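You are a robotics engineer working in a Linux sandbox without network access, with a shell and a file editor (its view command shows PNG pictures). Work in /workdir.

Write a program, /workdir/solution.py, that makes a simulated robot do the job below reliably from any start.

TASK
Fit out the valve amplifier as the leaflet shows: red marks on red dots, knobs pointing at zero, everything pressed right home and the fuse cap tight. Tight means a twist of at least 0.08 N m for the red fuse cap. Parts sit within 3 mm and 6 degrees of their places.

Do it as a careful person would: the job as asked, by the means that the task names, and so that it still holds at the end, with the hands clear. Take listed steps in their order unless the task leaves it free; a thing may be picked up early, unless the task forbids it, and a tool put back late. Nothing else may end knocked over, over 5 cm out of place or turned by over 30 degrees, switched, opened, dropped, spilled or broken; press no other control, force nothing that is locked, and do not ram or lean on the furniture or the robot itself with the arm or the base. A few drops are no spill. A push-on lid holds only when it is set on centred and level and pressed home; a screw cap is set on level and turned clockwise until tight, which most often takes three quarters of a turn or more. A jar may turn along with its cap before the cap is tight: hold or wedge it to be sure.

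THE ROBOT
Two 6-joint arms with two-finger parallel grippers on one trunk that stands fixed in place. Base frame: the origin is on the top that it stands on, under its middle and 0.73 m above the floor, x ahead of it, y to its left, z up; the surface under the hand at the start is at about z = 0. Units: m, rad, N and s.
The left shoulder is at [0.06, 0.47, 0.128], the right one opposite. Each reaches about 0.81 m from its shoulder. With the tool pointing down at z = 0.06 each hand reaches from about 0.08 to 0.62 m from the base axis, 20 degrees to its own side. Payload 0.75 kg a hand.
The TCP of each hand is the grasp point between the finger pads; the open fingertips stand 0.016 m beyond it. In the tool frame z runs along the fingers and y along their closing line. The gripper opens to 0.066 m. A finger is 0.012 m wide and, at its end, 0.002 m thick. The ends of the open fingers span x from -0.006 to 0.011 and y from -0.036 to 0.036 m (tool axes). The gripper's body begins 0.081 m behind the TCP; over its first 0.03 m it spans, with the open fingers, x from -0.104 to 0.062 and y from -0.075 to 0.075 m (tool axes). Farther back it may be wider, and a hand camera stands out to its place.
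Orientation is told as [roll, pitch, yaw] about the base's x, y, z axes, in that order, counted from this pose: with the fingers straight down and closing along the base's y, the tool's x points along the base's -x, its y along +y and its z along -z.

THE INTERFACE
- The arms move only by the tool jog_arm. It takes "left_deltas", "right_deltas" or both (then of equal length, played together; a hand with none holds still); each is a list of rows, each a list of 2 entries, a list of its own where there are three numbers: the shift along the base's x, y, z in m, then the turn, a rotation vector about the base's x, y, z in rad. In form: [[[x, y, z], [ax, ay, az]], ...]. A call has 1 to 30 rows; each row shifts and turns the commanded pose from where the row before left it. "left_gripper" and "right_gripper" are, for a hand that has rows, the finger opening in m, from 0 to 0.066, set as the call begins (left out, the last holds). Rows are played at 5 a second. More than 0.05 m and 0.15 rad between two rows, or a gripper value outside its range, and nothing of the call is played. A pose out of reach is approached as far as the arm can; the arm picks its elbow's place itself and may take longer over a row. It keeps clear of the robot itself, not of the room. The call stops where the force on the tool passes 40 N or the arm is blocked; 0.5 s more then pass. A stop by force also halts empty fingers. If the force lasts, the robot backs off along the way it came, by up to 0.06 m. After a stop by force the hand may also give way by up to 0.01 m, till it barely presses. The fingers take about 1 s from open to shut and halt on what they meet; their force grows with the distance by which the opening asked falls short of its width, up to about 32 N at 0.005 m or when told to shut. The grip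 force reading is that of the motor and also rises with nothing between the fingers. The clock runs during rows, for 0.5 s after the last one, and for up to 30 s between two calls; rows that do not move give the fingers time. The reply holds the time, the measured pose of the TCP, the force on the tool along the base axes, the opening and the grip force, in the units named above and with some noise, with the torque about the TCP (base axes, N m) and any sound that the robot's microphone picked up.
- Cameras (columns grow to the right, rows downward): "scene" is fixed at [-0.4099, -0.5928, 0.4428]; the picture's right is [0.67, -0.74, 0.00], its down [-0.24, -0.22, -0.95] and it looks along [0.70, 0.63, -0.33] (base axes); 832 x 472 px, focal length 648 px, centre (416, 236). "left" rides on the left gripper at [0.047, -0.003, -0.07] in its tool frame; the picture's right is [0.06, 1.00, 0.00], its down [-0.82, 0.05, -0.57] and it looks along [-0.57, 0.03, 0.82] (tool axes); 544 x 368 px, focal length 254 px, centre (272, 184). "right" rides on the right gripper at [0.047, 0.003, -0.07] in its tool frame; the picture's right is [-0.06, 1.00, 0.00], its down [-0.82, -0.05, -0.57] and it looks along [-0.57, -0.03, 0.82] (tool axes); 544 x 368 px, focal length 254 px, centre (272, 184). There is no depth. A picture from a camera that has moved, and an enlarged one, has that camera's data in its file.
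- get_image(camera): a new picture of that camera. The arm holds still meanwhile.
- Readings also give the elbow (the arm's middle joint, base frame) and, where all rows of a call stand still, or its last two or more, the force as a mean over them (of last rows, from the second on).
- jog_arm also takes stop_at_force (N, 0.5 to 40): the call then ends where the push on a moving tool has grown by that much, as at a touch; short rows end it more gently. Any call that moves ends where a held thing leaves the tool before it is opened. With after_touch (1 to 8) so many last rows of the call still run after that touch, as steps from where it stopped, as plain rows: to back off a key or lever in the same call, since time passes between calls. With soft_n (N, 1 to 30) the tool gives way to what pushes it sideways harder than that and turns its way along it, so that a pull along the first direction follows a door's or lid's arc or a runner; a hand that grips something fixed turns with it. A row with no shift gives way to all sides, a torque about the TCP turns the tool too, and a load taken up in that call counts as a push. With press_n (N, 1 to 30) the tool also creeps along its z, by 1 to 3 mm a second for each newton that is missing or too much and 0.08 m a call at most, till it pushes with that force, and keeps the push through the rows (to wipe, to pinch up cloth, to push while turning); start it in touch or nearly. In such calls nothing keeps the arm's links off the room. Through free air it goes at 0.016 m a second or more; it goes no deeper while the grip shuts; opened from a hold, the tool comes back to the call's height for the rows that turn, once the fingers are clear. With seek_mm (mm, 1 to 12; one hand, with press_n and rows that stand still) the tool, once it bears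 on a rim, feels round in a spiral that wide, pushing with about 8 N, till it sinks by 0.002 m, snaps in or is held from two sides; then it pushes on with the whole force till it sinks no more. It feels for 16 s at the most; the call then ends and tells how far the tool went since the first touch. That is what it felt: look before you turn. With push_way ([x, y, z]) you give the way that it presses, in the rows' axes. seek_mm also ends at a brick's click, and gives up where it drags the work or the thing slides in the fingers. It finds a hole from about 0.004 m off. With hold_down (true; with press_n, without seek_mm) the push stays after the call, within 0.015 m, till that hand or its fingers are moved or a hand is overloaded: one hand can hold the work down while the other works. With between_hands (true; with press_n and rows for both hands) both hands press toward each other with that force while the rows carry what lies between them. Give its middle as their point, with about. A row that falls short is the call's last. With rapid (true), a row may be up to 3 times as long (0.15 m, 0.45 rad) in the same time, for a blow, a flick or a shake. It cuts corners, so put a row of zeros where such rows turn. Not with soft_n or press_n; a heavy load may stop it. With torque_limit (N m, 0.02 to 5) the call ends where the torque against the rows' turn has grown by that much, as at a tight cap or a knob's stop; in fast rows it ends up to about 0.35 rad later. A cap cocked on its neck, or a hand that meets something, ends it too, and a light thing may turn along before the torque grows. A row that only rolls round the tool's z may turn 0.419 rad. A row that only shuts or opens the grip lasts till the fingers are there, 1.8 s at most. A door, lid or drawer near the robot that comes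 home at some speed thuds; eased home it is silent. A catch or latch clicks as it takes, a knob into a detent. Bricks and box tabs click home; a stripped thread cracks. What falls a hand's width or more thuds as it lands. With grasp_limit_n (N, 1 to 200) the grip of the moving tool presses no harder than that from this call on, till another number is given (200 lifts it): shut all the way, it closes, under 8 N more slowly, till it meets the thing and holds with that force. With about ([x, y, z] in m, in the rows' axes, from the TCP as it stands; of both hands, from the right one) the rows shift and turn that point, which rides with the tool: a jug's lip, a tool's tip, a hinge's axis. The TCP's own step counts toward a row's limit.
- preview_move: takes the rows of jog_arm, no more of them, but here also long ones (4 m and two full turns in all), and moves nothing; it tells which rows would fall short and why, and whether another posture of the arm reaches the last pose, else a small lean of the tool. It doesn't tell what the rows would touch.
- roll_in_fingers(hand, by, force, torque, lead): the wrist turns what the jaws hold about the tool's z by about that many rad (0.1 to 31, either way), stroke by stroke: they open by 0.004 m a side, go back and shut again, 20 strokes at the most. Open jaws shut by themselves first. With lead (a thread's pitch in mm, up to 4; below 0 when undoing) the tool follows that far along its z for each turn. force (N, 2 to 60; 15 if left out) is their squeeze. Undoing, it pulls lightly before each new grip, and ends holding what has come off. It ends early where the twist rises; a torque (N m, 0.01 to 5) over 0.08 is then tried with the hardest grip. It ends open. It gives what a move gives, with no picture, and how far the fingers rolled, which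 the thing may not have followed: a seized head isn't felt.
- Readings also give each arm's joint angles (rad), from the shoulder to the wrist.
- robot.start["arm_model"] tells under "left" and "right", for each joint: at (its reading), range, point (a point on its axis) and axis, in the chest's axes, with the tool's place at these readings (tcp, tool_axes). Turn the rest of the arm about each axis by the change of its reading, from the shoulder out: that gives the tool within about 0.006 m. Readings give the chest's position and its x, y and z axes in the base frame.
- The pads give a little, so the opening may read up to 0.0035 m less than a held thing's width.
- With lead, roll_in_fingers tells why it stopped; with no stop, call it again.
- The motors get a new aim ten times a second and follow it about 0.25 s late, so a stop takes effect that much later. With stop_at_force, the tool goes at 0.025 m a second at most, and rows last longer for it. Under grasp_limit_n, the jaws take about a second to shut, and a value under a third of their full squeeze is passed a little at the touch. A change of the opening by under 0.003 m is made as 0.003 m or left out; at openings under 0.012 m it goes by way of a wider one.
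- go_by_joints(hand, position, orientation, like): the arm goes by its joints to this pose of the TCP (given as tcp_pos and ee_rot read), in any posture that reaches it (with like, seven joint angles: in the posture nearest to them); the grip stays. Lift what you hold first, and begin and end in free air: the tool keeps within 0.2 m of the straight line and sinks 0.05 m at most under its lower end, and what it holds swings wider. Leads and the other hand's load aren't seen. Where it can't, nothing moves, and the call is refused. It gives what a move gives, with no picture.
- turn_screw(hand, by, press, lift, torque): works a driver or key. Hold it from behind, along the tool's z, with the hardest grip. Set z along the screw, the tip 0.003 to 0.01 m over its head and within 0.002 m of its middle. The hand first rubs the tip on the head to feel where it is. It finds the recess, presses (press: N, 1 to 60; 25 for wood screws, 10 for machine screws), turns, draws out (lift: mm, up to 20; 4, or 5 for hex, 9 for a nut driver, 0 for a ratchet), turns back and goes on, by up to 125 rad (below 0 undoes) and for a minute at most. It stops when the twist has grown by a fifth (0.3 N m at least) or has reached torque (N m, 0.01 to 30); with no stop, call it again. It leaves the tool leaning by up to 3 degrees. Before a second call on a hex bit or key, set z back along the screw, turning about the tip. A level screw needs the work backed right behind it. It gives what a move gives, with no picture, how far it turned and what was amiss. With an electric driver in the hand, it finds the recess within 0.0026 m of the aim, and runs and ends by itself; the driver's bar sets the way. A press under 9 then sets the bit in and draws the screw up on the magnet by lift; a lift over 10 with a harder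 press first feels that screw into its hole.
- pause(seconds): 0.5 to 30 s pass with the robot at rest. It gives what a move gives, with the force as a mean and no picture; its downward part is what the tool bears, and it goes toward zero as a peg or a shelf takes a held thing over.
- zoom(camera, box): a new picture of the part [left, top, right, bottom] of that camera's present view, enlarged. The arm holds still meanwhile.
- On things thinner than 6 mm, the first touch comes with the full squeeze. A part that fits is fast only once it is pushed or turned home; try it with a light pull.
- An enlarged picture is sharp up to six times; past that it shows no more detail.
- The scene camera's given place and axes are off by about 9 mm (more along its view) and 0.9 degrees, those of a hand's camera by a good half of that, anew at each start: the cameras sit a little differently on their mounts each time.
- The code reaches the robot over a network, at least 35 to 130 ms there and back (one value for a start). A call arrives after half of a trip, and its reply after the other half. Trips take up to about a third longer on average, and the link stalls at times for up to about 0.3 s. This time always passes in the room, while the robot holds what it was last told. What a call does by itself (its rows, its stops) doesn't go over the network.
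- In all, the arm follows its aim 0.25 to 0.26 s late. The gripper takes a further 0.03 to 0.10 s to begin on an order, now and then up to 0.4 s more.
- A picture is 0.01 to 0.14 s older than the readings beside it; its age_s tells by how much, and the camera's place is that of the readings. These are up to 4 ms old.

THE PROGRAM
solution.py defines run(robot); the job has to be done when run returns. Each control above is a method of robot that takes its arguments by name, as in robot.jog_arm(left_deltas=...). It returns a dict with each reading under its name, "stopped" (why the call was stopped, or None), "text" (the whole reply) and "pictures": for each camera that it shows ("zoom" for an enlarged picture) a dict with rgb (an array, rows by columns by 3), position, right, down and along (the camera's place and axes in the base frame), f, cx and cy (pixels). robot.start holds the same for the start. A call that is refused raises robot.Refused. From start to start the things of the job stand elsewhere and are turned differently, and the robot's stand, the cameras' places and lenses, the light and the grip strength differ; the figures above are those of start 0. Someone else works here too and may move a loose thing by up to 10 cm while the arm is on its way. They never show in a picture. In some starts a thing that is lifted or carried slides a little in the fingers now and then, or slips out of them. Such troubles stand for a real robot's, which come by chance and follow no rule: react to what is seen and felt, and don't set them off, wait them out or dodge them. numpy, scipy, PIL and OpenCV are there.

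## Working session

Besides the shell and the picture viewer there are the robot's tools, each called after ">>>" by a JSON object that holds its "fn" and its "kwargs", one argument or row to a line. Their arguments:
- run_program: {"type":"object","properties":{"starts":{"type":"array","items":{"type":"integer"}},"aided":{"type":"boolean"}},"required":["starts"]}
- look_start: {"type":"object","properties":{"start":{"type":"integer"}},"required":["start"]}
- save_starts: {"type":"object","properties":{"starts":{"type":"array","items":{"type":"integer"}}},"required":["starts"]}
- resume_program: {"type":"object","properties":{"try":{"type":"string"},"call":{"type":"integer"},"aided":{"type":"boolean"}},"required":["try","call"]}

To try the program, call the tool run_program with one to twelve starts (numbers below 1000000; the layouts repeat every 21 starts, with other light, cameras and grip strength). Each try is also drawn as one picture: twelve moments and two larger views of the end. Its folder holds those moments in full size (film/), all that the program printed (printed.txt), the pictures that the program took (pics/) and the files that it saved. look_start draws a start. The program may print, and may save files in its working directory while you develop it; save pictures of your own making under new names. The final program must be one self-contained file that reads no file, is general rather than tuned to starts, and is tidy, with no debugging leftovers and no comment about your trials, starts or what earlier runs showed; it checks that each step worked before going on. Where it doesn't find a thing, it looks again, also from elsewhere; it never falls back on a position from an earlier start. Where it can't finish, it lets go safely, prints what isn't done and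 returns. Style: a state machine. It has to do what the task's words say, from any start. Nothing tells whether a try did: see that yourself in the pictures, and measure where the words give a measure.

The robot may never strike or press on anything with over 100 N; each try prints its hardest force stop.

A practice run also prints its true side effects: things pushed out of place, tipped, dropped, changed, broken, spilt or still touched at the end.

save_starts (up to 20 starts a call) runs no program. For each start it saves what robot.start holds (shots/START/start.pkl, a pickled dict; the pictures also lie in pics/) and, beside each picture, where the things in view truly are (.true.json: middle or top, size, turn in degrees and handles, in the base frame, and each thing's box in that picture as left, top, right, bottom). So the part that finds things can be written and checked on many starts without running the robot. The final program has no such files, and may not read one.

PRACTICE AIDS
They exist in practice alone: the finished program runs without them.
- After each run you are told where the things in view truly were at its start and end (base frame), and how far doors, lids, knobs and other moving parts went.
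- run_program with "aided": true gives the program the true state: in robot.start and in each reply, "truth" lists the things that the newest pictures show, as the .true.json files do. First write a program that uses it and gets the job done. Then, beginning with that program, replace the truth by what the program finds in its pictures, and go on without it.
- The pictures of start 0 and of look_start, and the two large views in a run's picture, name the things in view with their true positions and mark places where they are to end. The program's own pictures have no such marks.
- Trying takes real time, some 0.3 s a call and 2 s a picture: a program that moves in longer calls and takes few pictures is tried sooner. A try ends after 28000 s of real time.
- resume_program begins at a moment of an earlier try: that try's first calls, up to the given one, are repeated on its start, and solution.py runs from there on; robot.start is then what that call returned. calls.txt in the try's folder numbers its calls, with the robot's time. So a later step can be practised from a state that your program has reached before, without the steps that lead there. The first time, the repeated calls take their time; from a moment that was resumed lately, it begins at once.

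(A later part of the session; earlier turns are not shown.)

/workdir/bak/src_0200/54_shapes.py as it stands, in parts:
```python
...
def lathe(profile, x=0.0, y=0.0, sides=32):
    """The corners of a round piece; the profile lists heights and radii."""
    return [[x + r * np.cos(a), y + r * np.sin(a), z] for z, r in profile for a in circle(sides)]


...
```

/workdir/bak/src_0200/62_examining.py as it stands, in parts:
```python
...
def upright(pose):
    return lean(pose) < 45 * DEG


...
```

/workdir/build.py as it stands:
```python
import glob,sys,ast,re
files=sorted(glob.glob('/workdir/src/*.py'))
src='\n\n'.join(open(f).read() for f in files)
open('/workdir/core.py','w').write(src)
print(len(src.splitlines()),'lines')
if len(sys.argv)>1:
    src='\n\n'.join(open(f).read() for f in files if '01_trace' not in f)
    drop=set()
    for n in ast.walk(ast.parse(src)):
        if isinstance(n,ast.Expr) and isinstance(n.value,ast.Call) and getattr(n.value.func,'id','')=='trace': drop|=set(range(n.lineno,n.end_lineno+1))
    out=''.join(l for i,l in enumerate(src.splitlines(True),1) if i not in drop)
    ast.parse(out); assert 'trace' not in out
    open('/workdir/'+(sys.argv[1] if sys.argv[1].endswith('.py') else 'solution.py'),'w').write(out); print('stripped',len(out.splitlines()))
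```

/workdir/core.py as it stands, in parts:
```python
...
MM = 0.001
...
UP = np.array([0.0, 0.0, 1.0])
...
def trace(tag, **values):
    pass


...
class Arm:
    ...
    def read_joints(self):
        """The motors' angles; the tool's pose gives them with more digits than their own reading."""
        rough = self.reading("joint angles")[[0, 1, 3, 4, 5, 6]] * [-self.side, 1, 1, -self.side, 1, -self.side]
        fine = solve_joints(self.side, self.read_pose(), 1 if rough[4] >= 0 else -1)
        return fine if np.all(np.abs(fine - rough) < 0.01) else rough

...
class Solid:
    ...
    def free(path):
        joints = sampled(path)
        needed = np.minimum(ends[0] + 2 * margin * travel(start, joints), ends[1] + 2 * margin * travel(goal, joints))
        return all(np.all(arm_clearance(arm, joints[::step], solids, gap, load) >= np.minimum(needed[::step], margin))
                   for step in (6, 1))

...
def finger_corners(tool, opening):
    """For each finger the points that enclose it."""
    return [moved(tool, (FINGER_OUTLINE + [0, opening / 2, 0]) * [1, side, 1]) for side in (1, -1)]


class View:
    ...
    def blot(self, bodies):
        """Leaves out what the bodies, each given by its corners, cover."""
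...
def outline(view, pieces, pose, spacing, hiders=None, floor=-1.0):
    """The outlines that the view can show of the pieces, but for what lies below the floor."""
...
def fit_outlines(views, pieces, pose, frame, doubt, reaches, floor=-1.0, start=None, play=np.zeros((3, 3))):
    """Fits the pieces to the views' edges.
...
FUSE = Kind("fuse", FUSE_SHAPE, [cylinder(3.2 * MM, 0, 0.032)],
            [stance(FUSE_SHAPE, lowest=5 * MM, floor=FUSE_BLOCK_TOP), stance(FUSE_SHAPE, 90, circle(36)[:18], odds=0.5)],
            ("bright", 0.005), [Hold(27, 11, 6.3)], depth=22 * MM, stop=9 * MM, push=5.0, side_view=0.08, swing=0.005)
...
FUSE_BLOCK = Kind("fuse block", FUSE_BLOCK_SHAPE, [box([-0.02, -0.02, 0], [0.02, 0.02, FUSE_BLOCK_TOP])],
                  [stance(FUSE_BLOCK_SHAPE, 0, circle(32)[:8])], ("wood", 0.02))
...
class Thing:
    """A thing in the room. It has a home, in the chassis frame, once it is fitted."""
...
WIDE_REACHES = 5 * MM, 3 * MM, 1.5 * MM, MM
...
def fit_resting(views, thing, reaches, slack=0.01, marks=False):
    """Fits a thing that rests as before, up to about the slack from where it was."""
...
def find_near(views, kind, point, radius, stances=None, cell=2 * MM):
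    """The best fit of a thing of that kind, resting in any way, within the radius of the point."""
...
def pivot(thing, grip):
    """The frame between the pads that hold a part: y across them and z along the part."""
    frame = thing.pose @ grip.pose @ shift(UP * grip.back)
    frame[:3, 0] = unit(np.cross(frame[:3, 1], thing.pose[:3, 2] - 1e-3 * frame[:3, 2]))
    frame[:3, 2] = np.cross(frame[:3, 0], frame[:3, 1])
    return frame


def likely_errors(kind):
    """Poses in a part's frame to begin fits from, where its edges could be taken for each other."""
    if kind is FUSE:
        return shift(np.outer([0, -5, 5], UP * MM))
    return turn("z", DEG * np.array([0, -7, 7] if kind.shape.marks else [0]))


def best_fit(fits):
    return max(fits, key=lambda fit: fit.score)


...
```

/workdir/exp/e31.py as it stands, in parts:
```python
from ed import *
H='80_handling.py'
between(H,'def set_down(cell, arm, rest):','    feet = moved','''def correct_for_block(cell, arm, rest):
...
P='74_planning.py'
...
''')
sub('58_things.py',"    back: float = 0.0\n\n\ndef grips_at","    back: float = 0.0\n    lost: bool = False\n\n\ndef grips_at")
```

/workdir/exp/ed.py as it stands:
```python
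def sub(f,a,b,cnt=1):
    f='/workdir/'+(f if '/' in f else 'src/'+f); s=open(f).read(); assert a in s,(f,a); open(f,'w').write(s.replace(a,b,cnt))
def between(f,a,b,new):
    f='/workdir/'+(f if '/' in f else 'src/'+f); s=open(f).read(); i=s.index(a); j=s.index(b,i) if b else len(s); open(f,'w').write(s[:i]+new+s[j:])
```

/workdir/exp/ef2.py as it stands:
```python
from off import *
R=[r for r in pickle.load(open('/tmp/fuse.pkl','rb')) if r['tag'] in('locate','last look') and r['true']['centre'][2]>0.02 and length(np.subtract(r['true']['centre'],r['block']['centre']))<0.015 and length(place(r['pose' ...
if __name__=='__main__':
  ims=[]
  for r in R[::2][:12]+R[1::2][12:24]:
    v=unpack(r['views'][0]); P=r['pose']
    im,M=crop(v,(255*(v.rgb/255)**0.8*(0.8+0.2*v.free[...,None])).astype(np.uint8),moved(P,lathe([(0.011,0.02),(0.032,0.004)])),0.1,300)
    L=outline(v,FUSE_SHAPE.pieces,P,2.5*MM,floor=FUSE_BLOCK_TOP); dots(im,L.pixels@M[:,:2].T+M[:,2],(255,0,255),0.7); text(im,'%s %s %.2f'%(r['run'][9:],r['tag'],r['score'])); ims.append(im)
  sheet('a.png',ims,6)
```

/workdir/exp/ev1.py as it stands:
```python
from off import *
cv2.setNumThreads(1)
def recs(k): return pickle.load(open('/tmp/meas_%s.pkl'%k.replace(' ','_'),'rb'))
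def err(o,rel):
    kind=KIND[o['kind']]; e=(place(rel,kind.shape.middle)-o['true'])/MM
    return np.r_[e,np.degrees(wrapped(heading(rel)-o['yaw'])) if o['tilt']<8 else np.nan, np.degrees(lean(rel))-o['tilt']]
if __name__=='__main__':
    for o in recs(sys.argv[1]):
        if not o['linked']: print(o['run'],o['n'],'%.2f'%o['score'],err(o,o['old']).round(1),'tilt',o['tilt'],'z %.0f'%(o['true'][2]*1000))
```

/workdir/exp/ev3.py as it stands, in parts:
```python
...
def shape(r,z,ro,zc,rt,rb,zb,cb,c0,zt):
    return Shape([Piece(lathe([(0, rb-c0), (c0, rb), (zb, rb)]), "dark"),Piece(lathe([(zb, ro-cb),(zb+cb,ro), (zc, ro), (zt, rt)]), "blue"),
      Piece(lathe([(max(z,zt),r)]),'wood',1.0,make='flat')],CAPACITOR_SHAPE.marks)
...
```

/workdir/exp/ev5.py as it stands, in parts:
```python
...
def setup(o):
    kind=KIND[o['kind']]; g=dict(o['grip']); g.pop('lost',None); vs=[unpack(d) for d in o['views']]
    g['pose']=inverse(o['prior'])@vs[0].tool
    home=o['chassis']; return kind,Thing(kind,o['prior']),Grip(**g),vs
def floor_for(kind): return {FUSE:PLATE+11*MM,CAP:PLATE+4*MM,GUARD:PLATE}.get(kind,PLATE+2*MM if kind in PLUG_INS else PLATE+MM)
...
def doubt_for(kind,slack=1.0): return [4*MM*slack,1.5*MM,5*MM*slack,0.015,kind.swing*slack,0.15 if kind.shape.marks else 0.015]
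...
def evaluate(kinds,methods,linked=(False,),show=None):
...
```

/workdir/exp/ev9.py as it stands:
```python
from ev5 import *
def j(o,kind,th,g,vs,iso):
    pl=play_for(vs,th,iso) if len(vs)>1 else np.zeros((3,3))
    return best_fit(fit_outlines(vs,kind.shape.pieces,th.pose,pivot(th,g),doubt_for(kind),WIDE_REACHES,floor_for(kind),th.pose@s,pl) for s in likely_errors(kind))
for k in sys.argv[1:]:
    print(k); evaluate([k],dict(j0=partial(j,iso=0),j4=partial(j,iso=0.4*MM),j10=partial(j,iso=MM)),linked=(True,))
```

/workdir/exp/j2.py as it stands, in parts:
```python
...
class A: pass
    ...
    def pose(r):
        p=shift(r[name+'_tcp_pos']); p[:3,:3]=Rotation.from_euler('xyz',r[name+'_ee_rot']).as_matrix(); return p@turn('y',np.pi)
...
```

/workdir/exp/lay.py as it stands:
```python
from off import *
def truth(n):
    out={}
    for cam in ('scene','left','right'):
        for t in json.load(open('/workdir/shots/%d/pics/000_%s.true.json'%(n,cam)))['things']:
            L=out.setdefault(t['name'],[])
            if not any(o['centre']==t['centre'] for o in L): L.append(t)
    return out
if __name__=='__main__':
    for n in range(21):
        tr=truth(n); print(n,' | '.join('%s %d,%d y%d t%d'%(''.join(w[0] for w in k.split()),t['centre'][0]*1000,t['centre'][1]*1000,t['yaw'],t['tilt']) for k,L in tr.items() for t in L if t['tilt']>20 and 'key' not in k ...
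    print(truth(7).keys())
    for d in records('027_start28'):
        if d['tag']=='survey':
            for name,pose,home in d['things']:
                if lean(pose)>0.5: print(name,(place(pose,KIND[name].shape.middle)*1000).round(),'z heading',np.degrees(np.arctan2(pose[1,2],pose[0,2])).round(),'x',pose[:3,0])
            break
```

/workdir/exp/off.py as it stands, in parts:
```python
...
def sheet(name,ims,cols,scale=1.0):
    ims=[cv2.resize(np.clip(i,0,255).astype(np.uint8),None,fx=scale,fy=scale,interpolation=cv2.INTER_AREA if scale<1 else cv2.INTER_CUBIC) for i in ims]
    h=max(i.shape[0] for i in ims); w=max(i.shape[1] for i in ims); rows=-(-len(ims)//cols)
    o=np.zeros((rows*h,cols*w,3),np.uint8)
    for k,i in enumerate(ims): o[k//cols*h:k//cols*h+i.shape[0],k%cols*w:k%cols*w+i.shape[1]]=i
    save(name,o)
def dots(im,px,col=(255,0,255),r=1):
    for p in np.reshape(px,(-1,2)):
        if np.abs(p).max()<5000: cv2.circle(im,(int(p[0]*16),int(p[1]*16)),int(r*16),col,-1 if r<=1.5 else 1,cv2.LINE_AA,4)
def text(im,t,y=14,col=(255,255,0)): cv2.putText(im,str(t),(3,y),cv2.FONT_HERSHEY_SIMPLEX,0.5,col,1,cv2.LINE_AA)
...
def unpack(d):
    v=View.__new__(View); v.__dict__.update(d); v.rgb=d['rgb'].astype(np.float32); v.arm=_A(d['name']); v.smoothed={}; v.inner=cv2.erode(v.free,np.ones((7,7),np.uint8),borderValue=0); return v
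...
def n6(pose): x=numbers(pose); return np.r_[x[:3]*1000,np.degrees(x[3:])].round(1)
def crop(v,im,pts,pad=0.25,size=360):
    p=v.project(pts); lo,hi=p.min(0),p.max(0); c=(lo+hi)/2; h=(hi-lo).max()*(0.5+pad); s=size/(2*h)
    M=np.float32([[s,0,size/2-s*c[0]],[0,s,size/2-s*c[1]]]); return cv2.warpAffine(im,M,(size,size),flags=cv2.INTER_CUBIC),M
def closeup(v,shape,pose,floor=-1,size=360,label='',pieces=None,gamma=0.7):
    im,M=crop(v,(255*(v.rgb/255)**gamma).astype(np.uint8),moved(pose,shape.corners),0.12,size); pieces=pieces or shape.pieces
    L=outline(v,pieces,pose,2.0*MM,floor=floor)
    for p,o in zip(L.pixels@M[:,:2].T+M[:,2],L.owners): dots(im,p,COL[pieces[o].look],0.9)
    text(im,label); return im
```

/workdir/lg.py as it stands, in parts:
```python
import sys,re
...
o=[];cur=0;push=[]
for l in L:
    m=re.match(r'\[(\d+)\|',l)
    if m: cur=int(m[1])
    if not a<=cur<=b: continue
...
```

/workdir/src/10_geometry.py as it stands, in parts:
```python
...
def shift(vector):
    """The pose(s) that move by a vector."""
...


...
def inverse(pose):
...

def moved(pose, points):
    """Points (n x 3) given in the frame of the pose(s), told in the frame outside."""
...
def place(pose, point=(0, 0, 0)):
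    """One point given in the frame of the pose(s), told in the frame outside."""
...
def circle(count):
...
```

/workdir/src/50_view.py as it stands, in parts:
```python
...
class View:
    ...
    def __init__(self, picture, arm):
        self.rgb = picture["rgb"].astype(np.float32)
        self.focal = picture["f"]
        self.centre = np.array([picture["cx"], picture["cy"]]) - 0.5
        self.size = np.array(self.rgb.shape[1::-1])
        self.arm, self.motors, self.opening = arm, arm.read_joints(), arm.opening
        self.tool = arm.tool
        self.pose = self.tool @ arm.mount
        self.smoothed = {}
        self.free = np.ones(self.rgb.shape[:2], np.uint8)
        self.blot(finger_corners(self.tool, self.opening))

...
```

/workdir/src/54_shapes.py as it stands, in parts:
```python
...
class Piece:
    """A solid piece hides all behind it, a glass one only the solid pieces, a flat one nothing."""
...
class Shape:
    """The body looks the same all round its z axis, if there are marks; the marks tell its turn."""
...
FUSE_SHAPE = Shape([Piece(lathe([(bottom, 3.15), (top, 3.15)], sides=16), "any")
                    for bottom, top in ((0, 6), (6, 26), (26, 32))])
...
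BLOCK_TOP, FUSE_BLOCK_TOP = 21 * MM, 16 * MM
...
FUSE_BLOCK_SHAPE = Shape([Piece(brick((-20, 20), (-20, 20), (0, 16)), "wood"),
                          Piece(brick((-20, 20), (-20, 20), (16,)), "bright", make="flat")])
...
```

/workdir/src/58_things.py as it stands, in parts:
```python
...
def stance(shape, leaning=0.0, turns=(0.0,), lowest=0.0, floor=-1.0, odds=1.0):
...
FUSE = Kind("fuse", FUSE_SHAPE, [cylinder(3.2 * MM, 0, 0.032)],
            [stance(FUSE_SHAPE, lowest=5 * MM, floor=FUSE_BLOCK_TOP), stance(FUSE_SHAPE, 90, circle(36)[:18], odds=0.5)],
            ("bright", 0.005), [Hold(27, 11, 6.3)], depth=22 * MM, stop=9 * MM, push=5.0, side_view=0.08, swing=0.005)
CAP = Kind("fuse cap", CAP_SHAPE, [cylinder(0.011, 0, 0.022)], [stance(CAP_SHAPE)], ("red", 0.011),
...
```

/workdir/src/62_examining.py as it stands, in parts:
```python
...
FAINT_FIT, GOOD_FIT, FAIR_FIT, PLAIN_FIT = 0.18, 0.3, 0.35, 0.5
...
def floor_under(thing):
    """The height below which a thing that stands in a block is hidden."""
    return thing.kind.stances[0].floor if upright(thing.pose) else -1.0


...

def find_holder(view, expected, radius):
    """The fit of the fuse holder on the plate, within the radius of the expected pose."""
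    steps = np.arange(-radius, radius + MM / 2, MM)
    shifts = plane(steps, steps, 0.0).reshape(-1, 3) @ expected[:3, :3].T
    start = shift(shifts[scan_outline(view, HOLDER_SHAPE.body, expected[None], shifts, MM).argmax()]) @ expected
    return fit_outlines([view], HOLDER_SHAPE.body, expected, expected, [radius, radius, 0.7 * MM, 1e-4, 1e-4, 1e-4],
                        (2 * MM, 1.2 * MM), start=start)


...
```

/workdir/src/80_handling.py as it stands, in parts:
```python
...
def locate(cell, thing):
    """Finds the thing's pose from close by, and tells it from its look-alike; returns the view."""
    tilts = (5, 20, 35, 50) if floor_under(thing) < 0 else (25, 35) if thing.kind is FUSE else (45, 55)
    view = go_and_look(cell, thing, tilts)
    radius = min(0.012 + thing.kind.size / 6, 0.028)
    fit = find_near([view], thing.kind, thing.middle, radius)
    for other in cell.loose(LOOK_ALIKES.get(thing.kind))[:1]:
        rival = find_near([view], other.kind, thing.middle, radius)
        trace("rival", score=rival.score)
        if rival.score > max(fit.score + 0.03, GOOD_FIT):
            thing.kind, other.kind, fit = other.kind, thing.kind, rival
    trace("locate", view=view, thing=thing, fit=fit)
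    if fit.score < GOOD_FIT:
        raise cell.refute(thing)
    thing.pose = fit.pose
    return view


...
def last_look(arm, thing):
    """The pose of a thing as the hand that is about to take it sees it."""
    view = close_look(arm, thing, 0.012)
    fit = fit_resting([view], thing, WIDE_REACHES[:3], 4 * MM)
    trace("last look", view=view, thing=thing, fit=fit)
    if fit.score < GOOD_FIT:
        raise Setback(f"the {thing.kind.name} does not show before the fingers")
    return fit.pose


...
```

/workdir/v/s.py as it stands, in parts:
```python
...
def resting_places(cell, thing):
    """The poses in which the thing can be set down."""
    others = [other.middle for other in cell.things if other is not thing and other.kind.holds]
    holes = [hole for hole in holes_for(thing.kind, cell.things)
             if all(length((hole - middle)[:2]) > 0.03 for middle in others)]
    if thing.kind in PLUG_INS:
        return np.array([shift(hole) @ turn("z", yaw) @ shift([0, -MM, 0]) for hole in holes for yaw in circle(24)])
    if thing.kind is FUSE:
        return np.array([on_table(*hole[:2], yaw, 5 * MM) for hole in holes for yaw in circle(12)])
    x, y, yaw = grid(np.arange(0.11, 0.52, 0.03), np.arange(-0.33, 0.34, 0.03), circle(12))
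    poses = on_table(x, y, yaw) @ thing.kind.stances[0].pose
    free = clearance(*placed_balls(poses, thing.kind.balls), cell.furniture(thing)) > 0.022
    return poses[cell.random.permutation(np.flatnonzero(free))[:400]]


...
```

```bash
cd /workdir/exp && cat > p1.py <<'EOF'
from ed import *
between('54_shapes.py','FUSE_SHAPE = ','CAP_SHAPE = ','''FUSE_SHAPE = Shape([Piece(lathe([(bottom, radius), (top, radius)], sides=16), "any")
                    for bottom, top, radius in ((0, 6, 3.15), (6, 26, 2.9), (26, 32, 3.15))]
                   + [Piece(lathe([(end, 2.7)], sides=16), "any", make="flat") for end in (0, 32)])
''')
EOF
python3 p1.py && cd .. && python3 build.py && cd exp && cat > ef3.py <<'EOF'
from ef2 import *
ims=[]
for r in R:
    v=unpack(r['views'][0]); P=r['prior']
    b=find_near([v],FUSE_BLOCK,place(P),0.02)
    t=Thing(FUSE,b.pose@shift(UP*5*MM)); f=fit_resting([v],t,(1.2*MM,MM),0.4*MM); P=f.pose
    print(r['run'][9:],r['tag'],'%.2f block %.2f fuse %.2f'%(r['score'],b.score,f.score),f.support.round(1),n6(inverse(t.pose)@P)[:3],'z %.1f'%(P[2,3]*1000))
    if f.score<0.5 or b.score<0.55:
      im,M=crop(v,(255*(v.rgb/255)**0.8*(0.8+0.2*v.free[...,None])).astype(np.uint8),moved(P,lathe([(0.011,0.02),(0.032,0.004)])),0.1,300)
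      L=outline(v,FUSE_SHAPE.pieces,P,1.5*MM,floor=FUSE_BLOCK_TOP); dots(im,L.pixels@M[:,:2].T+M[:,2],(255,0,255),0.7)
      L=outline(v,FUSE_BLOCK_SHAPE.pieces,b.pose,2.5*MM); dots(im,L.pixels@M[:,:2].T+M[:,2],(0,0,255),0.7)
      text(im,'%s %s %.2f %.2f'%(r['run'][9:],r['tag'],b.score,f.score)); ims.append(im)
if ims: sheet('a.png',ims[:18],6)
EOF
python3 ef3.py | cut -c1-120;  python3 ev9.py fuse
```

```text
2918 lines
37 locate 0.63 block 0.73 fuse 0.64 [0.  0.6 0.6 0.  0.7] [ 0.1  0.2 -0. ] z 4.7
37 last look 0.60 block 0.70 fuse 0.72 [0.  0.7 0.7 0.  0.9] [ 0.  -0.   0.2] z 4.7
38 locate 0.69 block 0.74 fuse 0.68 [0.  0.7 0.7 0.  0.6] [ 0.1  0.  -0.1] z 4.4
38 last look 0.68 block 0.70 fuse 0.76 [0.  0.8 0.7 0.  0.9] [0.  0.  0.1] z 4.2
39 locate 0.42 block 0.75 fuse 0.58 [0.  0.5 0.6 0.  0.5] [0.1 0.  0.1] z 3.2
39 last look 0.59 block 0.67 fuse 0.72 [0.  0.8 0.6 0.  0.8] [-0.  -0.   0.2] z 4.5
39 last look 0.61 block 0.70 fuse 0.73 [0.  0.8 0.6 0.  0.8] [-0.1 -0.   0.1] z 4.8
40 locate 0.61 block 0.71 fuse 0.63 [0.  0.6 0.7 0.  0.6] [ 0.1 -0.  -0.1] z 3.9
40 last look 0.61 block 0.75 fuse 0.68 [0.  0.7 0.6 0.  0.8] [-0. -0.  0.] z 4.9
41 locate 0.42 block 0.71 fuse 0.66 [0.  0.7 0.7 0.  0.6] [-0.  -0.1 -0. ] z 4.8
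41 last look 0.41 block 0.66 fuse 0.48 [0.  0.6 0.5 0.  0.3] [-0.1  0.1 -0.1] z 4.5
42 locate 0.61 block 0.76 fuse 0.65 [0.  0.6 0.6 0.  0.7] [0.  0.1 0.1] z 4.3
42 last look 0.55 block 0.70 fuse 0.52 [0.  0.6 0.5 0.  0.4] [ 0.  0. -0.] z 4.3
43 locate 0.68 block 0.76 fuse 0.69 [0.  0.6 0.7 0.  0.7] [-0.  -0.  -0.1] z 3.8
43 last look 0.59 block 0.72 fuse 0.61 [0.  0.7 0.6 0.  0.5] [-0.   0.1  0.1] z 3.1
44 locate 0.58 block 0.75 fuse 0.65 [0.  0.7 0.6 0.  0.7] [ 0.1 -0.1 -0.3] z 4.9
44 last look 0.64 block 0.72 fuse 0.64 [0.  0.7 0.6 0.  0.6] [ 0.1 -0.   0. ] z 5.3
47 locate 0.66 block 0.72 fuse 0.63 [0.  0.6 0.7 0.  0.6] [-0.1 -0.  -0.1] z 4.6
47 last look 0.63 block 0.72 fuse 0.70 [0.  0.7 0.6 0.  0.8] [-0. -0. -0.] z 5.1
48 locate 0.44 block 0.72 fuse 0.60 [0.  0.6 0.6 0.  0.6] [ 0.  -0.  -0.1] z 3.4
48 last look 0.35 block 0.68 fuse 0.44 [0.  0.5 0.5 0.  0.3] [ 0.   0.1 -0.2] z 3.0
49 locate 0.64 block 0.77 fuse 0.72 [0.  0.6 0.7 0.  0.8] [-0.  -0.1 -0.1] z 4.5
49 last look 0.44 block 0.74 fuse 0.50 [0.  0.6 0.5 0.  0.5] [-0.   0.   0.2] z 4.3
50 locate 0.65 block 0.64 fuse 0.59 [0.  0.6 0.6 0.  0.5] [-0.  -0.1 -0.1] z 5.0
50 last look 0.46 block 0.61 fuse 0.44 [0.  0.6 0.4 0.  0.3] [ 0.   0.1 -0.1] z 4.5
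51 locate 0.60 block 0.70 fuse 0.59 [0.  0.6 0.6 0.  0.5] [-0.1 -0.  -0. ] z 5.6
51 last look 0.49 block 0.66 fuse 0.47 [0.  0.5 0.5 0.  0.4] [0. 0. 0.] z 5.6
53 locate 0.45 block 0.74 fuse 0.63 [0.  0.6 0.7 0.  0.6] [ 0.1 -0.  -0.1] z 4.1
53 last look 0.39 block 0.72 fuse 0.65 [0.  0.7 0.6 0.  0.7] [ 0.  -0.   0.1] z 3.9
54 locate 0.41 block 0.75 fuse 0.63 [0.  0.6 0.6 0.  0.6] [-0. -0.  0.] z 5.0
54 last look 0.31 block 0.69 fuse 0.51 [0.  0.6 0.5 0.  0.4] [-0.  -0.   0.1] z 4.3
56 locate 0.20 block 0.71 fuse 0.57 [0.  0.5 0.6 0.  0.6] [-0.1 -0.1 -0.2] z 4.4
56 locate 0.42 block 0.64 fuse 0.42 [0.  0.4 0.4 0.  0.4] [ 0.   0.1 -0.2] z 3.6
56 last look 0.55 block 0.69 fuse 0.54 [0.  0.4 0.6 0.  0.5] [-0.   0.   0.1] z 3.9
58 locate 0.41 block 0.72 fuse 0.56 [0.  0.6 0.5 0.  0.6] [ 0.1 -0.1 -0.3] z 4.7
58 last look 0.32 block 0.65 fuse 0.49 [0.  0.5 0.5 0.  0.5] [-0. -0.  0.] z 4.5
59 locate 0.45 block 0.74 fuse 0.61 [0.  0.6 0.6 0.  0.6] [ 0.1 -0.  -0.2] z 4.1
59 last look 0.44 block 0.70 fuse 0.74 [0.  0.8 0.6 0.  0.9] [-0.  -0.   0.1] z 4.3
60 locate 0.39 block 0.75 fuse 0.61 [0.  0.6 0.6 0.  0.6] [ 0.   0.1 -0.2] z 2.3
60 last look 0.28 block 0.68 fuse 0.70 [0.  0.7 0.6 0.  0.8] [ 0.  -0.   0.1] z 3.8
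60 locate 0.38 block 0.77 fuse 0.68 [0.  0.7 0.7 0.  0.7] [ 0.  -0.1 -0.1] z 4.3
60 last look 0.30 block 0.74 fuse 0.55 [0.  0.7 0.5 0.  0.5] [ 0.   0.1 -0.1] z 4.7
60 locate 0.47 block 0.77 fuse 0.67 [0.  0.6 0.6 0.  0.8] [ 0.  -0.  -0.1] z 4.4
60 last look 0.37 block 0.70 fuse 0.52 [0.  0.7 0.4 0.  0.4] [ 0.  0. -0.] z 4.6
61 locate 0.40 block 0.72 fuse 0.56 [0.  0.6 0.5 0.  0.5] [ 0.   0.1 -0.1] z 4.2
61 last look 0.31 block 0.68 fuse 0.74 [0.  0.7 0.7 0.  0.9] [-0.  -0.   0.2] z 4.7
61 locate 0.65 block 0.73 fuse 0.66 [0.  0.7 0.7 0.  0.7] [ 0.3 -0.3 -0.4] z 5.4
61 last look 0.62 block 0.67 fuse 0.71 [0.  0.7 0.7 0.  0.9] [-0.1 -0.1 -0.2] z 4.2
62 locate 0.40 block 0.71 fuse 0.71 [0.  0.7 0.7 0.  0.8] [ 0.1 -0.  -0.3] z 3.9
62 last look 0.45 block 0.74 fuse 0.57 [0.  0.7 0.6 0.  0.4] [0.  0.1 0.1] z 4.3
63 locate 0.42 block 0.72 fuse 0.64 [0.  0.6 0.7 0.  0.6] [ 0.  -0.  -0.1] z 4.4
63 last look 0.40 block 0.71 fuse 0.65 [0.  0.7 0.6 0.  0.7] [-0.   0.   0.2] z 4.3
64 locate 0.73 block 0.79 fuse 0.71 [0.  0.7 0.7 0.  0.7] [-0.  -0.1 -0.1] z 3.7
64 last look 0.53 block 0.76 fuse 0.58 [0.  0.6 0.6 0.  0.5] [ 0.1 -0.  -0. ] z 3.9
fuse
old        lat p50 0.9 p80 1.5 p95 2.0 | z p50 0.3 p95 2.0 | yaw p50 61.0 p80 81.8 p95 90.6 | score 0.62
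j0         lat p50 0.9 p80 1.5 p95 2.0 | z p50 0.3 p95 5.8 | yaw p50 61.0 p80 81.9 p95 90.6 | score 0.60
j4         lat p50 0.9 p80 1.5 p95 2.1 | z p50 0.3 p95 6.0 | yaw p50 61.0 p80 81.9 p95 90.6 | score 0.61
j10        lat p50 0.9 p80 1.5 p95 2.1 | z p50 0.2 p95 5.9 | yaw p50 61.0 p80 81.9 p95 90.6 | score 0.62
```

```bash
cd /workdir/exp && cat > ev10.py <<'EOF'
from ev5 import *
ims=[]
for o in recs('fuse'):
    kind,th,g,vs=setup(o)
    F=[fit_outlines(vs,kind.shape.pieces,th.pose,pivot(th,g),doubt_for(kind),WIDE_REACHES,floor_for(kind),th.pose@s) for s in likely_errors(kind)]
    E=[err(o,inverse(o['chassis'])@f.pose)[2] for f in F]
    if abs(E[0])>1.5 or abs(E[np.argmax([f.score for f in F])])>1.5:
        print(o['run'],o['n'],np.round(E,1),np.round([f.score for f in F],2))
        ims+=[closeup(v,kind.shape,best_fit(F).pose,size=300,label=o['run']) for v in vs]
sheet('a.png',ims,6)
EOF
python3 ev10.py
```

```text
029_start49 [147, 148] [-0.1 -4.5  1.5] [0.59 0.56 0.6 ]
029_start53 [136, 137] [ 0.5 -5.9  0.5] [0.51 0.52 0.51]
029_start53 [148, 149] [ 0.3 -5.9  7.4] [0.35 0.37 0.19]
030_start59 [133, 134] [6.2 0.  6.2] [0.65 0.68 0.65]
030_start59 [137, 138] [ 0.1 -6.6  5.7] [0.54 0.51 0.59]
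```

View /workdir/v/a.png

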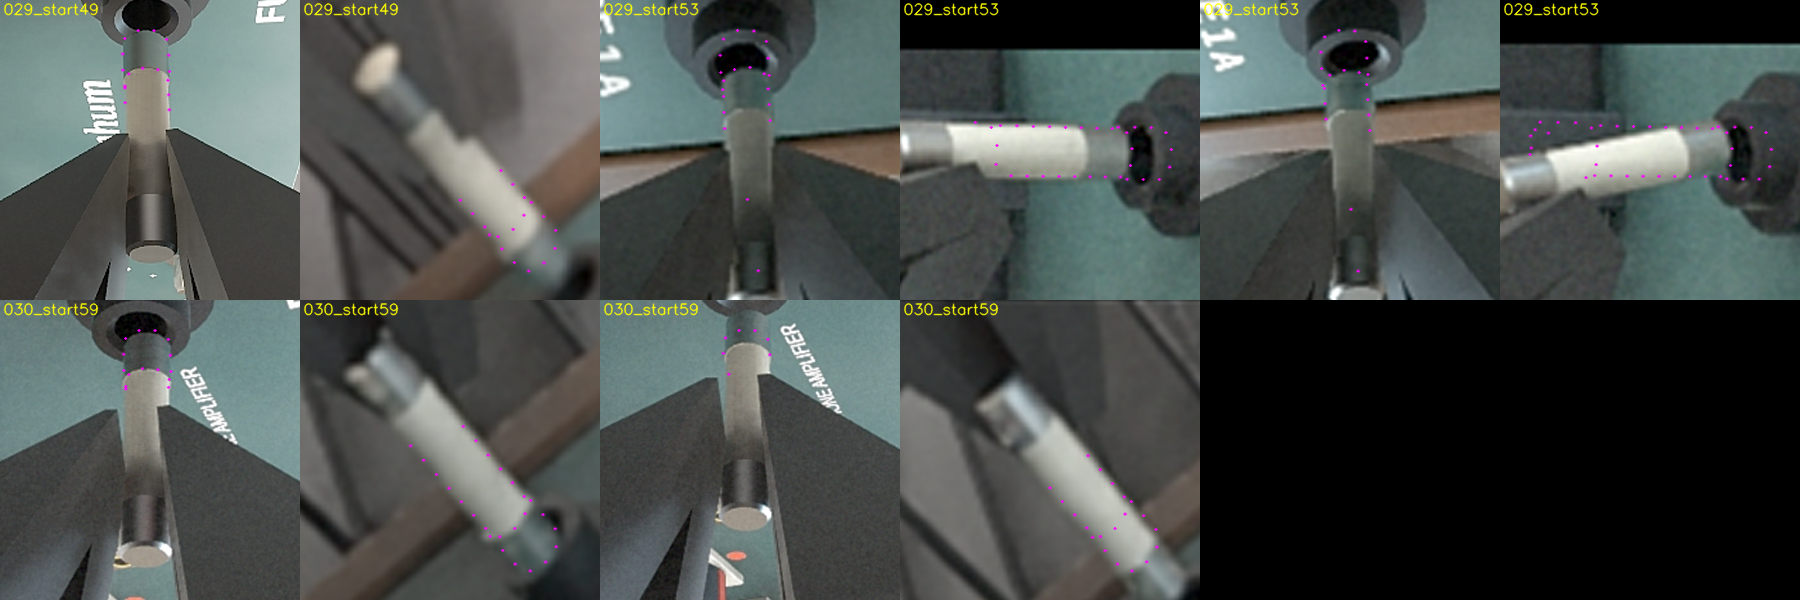

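```bash
cd /workdir/exp && cat > ev10.py <<'EOF'
from ev5 import *
def f(o,kind,th,g,vs,op,swing,wide=True):
    v=copy.copy(vs[0]); v.free=np.ones_like(v.free); v.blot(finger_corners(v.tool,max(v.opening,op)))
    d=doubt_for(kind); d[4]=swing
    return best_fit(fit_outlines([v,*vs[1:]],kind.shape.pieces,th.pose,pivot(th,g),d,WIDE_REACHES,floor_for(kind),th.pose@s) for s in likely_errors(kind)[:3 if wide else 1])
evaluate(['fuse'],{'%g %g'%(a,b):partial(f,op=a*MM,swing=b) for a in (0,10,13,16) for b in (0.005,0.03)},linked=(True,),show=None)
EOF
python3 ev10.py
```

```text
old        lat p50 0.9 p80 1.5 p95 2.0 | z p50 0.3 p95 2.0 | yaw p50 61.0 p80 81.8 p95 90.6 | score 0.62
0 0.005    lat p50 0.9 p80 1.5 p95 2.0 | z p50 0.3 p95 5.8 | yaw p50 61.0 p80 81.9 p95 90.6 | score 0.60
0 0.03     lat p50 0.9 p80 1.5 p95 2.0 | z p50 0.3 p95 2.4 | yaw p50 61.0 p80 81.9 p95 90.6 | score 0.61
10 0.005   lat p50 0.8 p80 1.3 p95 2.0 | z p50 0.3 p95 0.8 | yaw p50 61.0 p80 81.8 p95 90.6 | score 0.57
10 0.03    lat p50 0.9 p80 1.3 p95 2.0 | z p50 0.2 p95 0.7 | yaw p50 61.0 p80 81.8 p95 90.6 | score 0.57
13 0.005   lat p50 0.8 p80 1.1 p95 1.8 | z p50 0.3 p95 0.8 | yaw p50 61.0 p80 81.9 p95 90.6 | score 0.61
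13 0.03    lat p50 0.8 p80 1.1 p95 1.8 | z p50 0.3 p95 0.9 | yaw p50 61.0 p80 81.9 p95 90.6 | score 0.61
16 0.005   lat p50 0.8 p80 1.1 p95 1.8 | z p50 0.3 p95 0.8 | yaw p50 61.0 p80 81.9 p95 90.6 | score 0.60
16 0.03    lat p50 0.8 p80 1.1 p95 1.8 | z p50 0.2 p95 0.8 | yaw p50 61.0 p80 81.9 p95 90.5 | score 0.61
```

```bash
cd /workdir/exp && cat > p1.py <<'EOF'
from ed import *
sub('50_view.py','''        self.arm, self.motors, self.opening = arm, arm.read_joints(), arm.opening
''','''        self.arm, self.motors = arm, arm.read_joints()
''')
sub('50_view.py','''        self.blot(finger_corners(self.tool, self.opening))''','''        # A thin part shows between the fingers right up to the pads.
        self.blot(finger_corners(self.tool, max(arm.opening, 0.013)))''')
sub('62_examining.py','''if upright(thing.pose) else -1.0''','''if upright(thing.pose) and thing.pose[2, 3] > 2.5 * MM else -1.0''')
sub('62_examining.py','def find_holder(','''def fit_in_block(view, fuse):
    """Fits the fuse where its block holds it; by itself it shows too little, since it mirrors the wood."""
    block = find_near([view], FUSE_BLOCK, fuse.middle, 0.02)
    pose = shift(place(block.pose @ FUSE.stances[0].pose) - place(fuse.pose)) @ fuse.pose
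    fit = fit_resting([view], Thing(FUSE, pose), (1.2 * MM, MM), 0.4 * MM)
    return fit if block.score > GOOD_FIT else block


def find_holder(''')
sub('58_things.py','''stance(FUSE_SHAPE, 90, circle(36)[:18], odds=0.5)],''','''stance(FUSE_SHAPE, 90, circle(36)[:18], odds=0.5),
             stance(FUSE_SHAPE, odds=0.4)],''')
sub('58_things.py','side_view=0.08, swing=0.005)','side_view=0.08, swing=0.03)')
sub('80_handling.py','''    fit = find_near([view], thing.kind, thing.middle, radius)
''','''    if thing.kind is FUSE:
        fit = fit_in_block(view, thing) if floor_under(thing) > 0 else find_near([view], FUSE, thing.middle, radius, FUSE.stances[1:])
    else:
        fit = find_near([view], thing.kind, thing.middle, radius)
''')
sub('80_handling.py','''    fit = fit_resting([view], thing, WIDE_REACHES[:3], 4 * MM)
    trace("last look"''','''    in_fuse_block = thing.kind is FUSE and floor_under(thing) > 0
    fit = fit_in_block(view, thing) if in_fuse_block else fit_resting([view], thing, WIDE_REACHES[:3], 4 * MM)
    trace("last look"''')
EOF
python3 p1.py && cd .. && python3 build.py && grep -n "opening" exp/dev.py | head; python3 lg.py 030_start55 0 9999 | grep -v push | awk '/DONE large valve/{c=1} c' | head -30 | cut -c1-200
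```

```text
2932 lines
26:    return dict(rgb=v.rgb.astype(np.uint8),focal=v.focal,centre=v.centre,size=v.size,name=v.arm.name,motors=v.motors,opening=v.opening,tool=v.tool,pose=v.pose,free=v.free,**k)
[364|553] DONE large valve legs 1 snapped True presses 0 tries 0 TRUE [0 -0 1] yaw 0 tilt 0
[364|553] == CHOOSE capacitor cpu 78
[364|553] == LOCATE capacitor cpu 78
[369|560] locate [70] valve block 0.75 d [-0.5 0.1 -0.3 -0.3 -0 0.2] 
[372|564] locate [71] capacitor 0.56 d [0 -0.5 -0.4 -0.6 1 -0] 
[372|564] mark [72] capacitor 0.54 d [0.1 -0.3 0.1 -0.3 -0.4 -32.1] mark 0.00 0
[375|570] mark [73] capacitor 0.56 d [-0 1.5 -0.5 1.1 -0.6 87.4] mark 0.00 0
[378|575] mark [74] capacitor 0.58 d [1.9 3.3 -1.1 -0.1 -1.6 88.2] mark 0.55 26
[378|575] == TAKE capacitor cpu 80
[378|575] SETBACK TAKE Setback no hand can take the capacitor from where it is | take:2783 choose_grip:2050
[378|575] == RECOVER capacitor cpu 80
[378|575] == FIND_CHASSIS capacitor cpu 80
[382|578] chassis left 31 [318.8 21.3 0.3 -0 -0 -89.1] ([0.32, 0.02, 0.048], -90.0)
[382|578] == CHOOSE capacitor cpu 81
[382|578] == LOCATE capacitor cpu 81
[385|581] locate [75] valve block 0.75 d [-0.6 0.3 0 0.3 0.3 0] 
[388|583] locate [76] capacitor 0.60 d [-3.2 1.7 1.7 -0.3 1.4 -88.2] 
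[388|583] mark [77] capacitor 0.60 d [0.3 -0.6 0.1 -0.5 -0.6 -30.1] mark 0.00 0
[391|590] mark [78] capacitor 0.53 d [0.9 1 -0.6 1 -0.7 90.3] mark 0.00 0
[394|595] mark [79] capacitor 0.59 d [1.8 3.3 -0.9 0.3 -1.4 88.5] mark 0.55 26
[394|595] == TAKE capacitor cpu 82
[394|595] SETBACK TAKE Setback no hand can take the capacitor from where it is | take:2783 choose_grip:2050
[394|595] == RECOVER capacitor cpu 82
[394|595] == FIND_CHASSIS capacitor cpu 82
[398|598] chassis left 31 [318.2 21.2 0 0 0 -89.2] ([0.32, 0.02, 0.048], -90.0)
[398|598] == CHOOSE capacitor cpu 83
[398|598] == LOCATE capacitor cpu 83
[401|601] locate [80] valve block 0.75 d [-0.1 0.2 0.2 -0 0.1 0.1] 
[404|604] locate [81] capacitor 0.59 d [-3.2 1.7 0.6 0.5 1.2 -88.4] 
[404|604] mark [82] capacitor 0.59 d [0.3 0.1 0 0.1 -0.4 -30] mark 0.00 0
```

View /workdir/runs/030_start55/film.png

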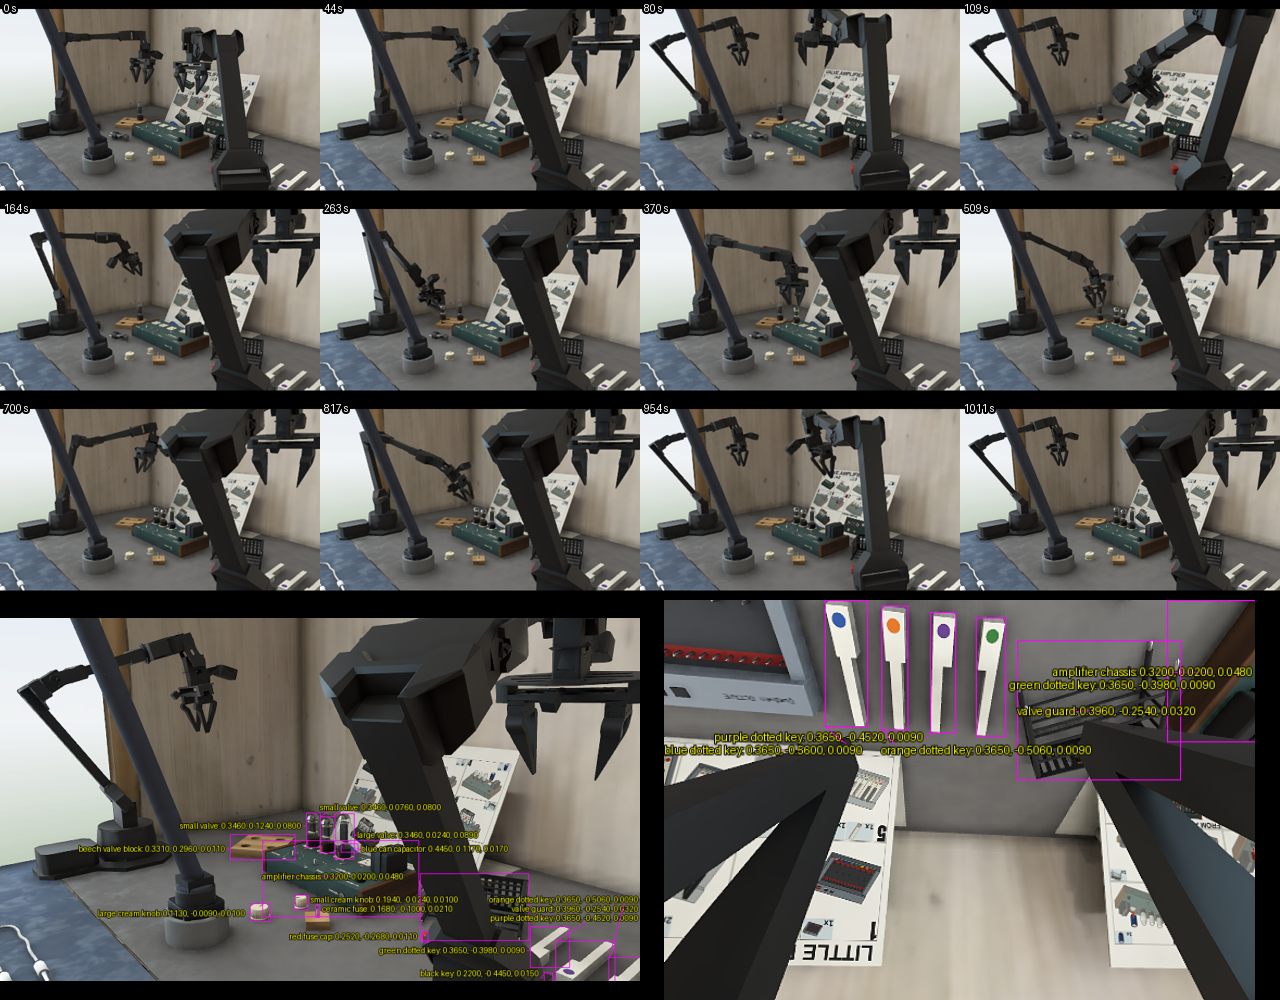

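```bash
cd /workdir/exp && sed -i 's/opening=v.opening,//' dev.py && cat ps.py && (python3 ps.py 0 10 > /tmp/o1 2>&1 & python3 ps.py 11 20 > /tmp/o2 2>&1; wait; cat /tmp/o1 /tmp/o2 | cut -c1-260)
```

```text
"""planner study: ps.py first last [seed]  - true places, random headings; moved=1 also shifts things by up to 10 cm"""
from lay import *
import core; core.trace=lambda *a,**k:None
from h2 import NAMES
core.trace=lambda *a,**k:None
def make_cell(n,rng,moved_=False):
    cell=Cell(FakeRobot(pickle.load(open('/workdir/shots/%d/start.pkl'%n,'rb')))); cell.clutter=[box([0.05,-0.56,0],[0.6,-0.40,0.03])][:0]
    tr={}
    for m in (n,n+21):
        if m<40:
            for k,L in truth(m).items():
                for t in L:
                    if not any(length(np.subtract(o['centre'],t['centre']))<0.02 for o in tr.get(k,[])): tr.setdefault(k,[]).append(t)
    c=tr['amplifier chassis'][0]; cell.set_chassis(on_table(*c['centre'][:2],c['yaw']*DEG))
    real=pickle.load(open('/workdir/exp/layouts.pkl','rb')).get(n) if not moved_ else None
    if real:
        cell.set_chassis(real['chassis']); cell.things=[Thing(KIND[k],p) for k,p,h in real['things']]
        have={t.kind for t in cell.things}; tr={k:L for k,L in tr.items() if k in NAMES and NAMES[k] not in have}
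    items=[(NAMES[k],t) for k,L in tr.items() if k in NAMES for t in L]
    items.sort(key=lambda e:(bool(e[0].holds),e[1]['tilt']>45,e[0] is not GUARD))
    for kind,t in items:
        lying=t['tilt']>45 and kind is not LEAFLET; st=kind.stances[int(lying)]
        for tries in range(300):
            xy=np.array(t['centre'][:2])
            if moved_ and kind.holds and st.floor<0 and tries<250: a=rng.uniform(0,6.28); xy=xy+rng.uniform(0.02,0.1)*np.array([np.cos(a),np.sin(a)])
            yaw=t['yaw']*DEG
            if lying and kind is not GUARD: yaw=rng.uniform(0,6.28)
            pose=on_table(*xy,yaw)@st.pose
            if lying and kind is not GUARD: pose=pose@turn('z',rng.uniform(0,6.28))
            th=Thing(kind,pose)
            if not kind.holds or st.floor>0 or (kind is GUARD and not moved_) or clearance(*placed_balls(pose[None],kind.balls),cell.furniture())[0]>0.004: break
        cell.things.append(th)
    return cell
def play(cell,steps=STEPS):
    out=[]
    for step in steps:
        L=cell.loose(step.kind)
        if not L: out.append('?'); continue
        th=min(L,key=lambda t:lean(t.pose)); s=''
        for leg in range(5):
            plan=Plan(cell,th,step)
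            try: arm,grip=plan.choose_grip()
            except Setback as e: s+='NOGRIP(%s %s)'%(th.kind.name,(th.middle*1000).round()); break
            slant=np.degrees(np.arcsin(abs((th.pose@grip.pose)[2,1]))); s+=arm.name[0]+('/' if slant>12 else '')+('R' if grip.width<0.003 else '')
            arm.held,arm.grip=th,grip; home=plan.choose_home(arm)
            if home is not None:
                arm.held=None; s+='(%.0f|%.0f)'%(np.degrees(np.arccos(-grip.pose[2,2])),fitting_costs(cell,arm,th,step,[grip]).min())
                if th.kind is CAP: th.pose=cell.chassis@step.home; s+='S%s'%[len(longest_stroke(cell,a,th)) for a in cell.arms]
                break
            try: rest=plan.choose_rest(arm)
            except Setback as e: rest=None
            arm.held=None
            if rest is None: s+='NOREST'; break
            s+='' if upright(rest) else '_'; th.pose=rest
        else: s+='LOOP'
        th.home=step.home; cell.set_chassis(cell.chassis); out.append(s)
    return out
if __name__=='__main__':
    seed=int(sys.argv[3]) if len(sys.argv)>3 else 0
    for n in range(int(sys.argv[1]),int(sys.argv[2])):
        t=time.time(); cell=make_cell(n,np.random.default_rng(n+100*seed),seed>=10); print(n,' '.join(play(cell)),'%.0fs %dMB'%(time.time()-t,__import__('resource').getrusage(0).ru_maxrss/1024),flush=True)
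Traceback (most recent call last):
  File "/workdir/exp/ps.py", line 61, in <module>
    t=time.time(); cell=make_cell(n,np.random.default_rng(n+100*seed),seed>=10); print(n,' '.join(play(cell)),'%.0fs %dMB'%(time.time()-t,__import__('resource').getrusage(0).ru_maxrss/1024),flush=True)
                                                                                                  ~~~~^^^^^^
  File "/workdir/exp/ps.py", line 50, in play
    try: rest=plan.choose_rest(arm)
              ~~~~~~~~~~~~~~~~^^^^^
TypeError: Plan.choose_rest() missing 1 required positional argument: 'in_the_open'
Traceback (most recent call last):
  File "/workdir/exp/ps.py", line 61, in <module>
    t=time.time(); cell=make_cell(n,np.random.default_rng(n+100*seed),seed>=10); print(n,' '.join(play(cell)),'%.0fs %dMB'%(time.time()-t,__import__('resource').getrusage(0).ru_maxrss/1024),flush=True)
                                                                                                  ~~~~^^^^^^
  File "/workdir/exp/ps.py", line 50, in play
    try: rest=plan.choose_rest(arm)
              ~~~~~~~~~~~~~~~~^^^^^
TypeError: Plan.choose_rest() missing 1 required positional argument: 'in_the_open'
```

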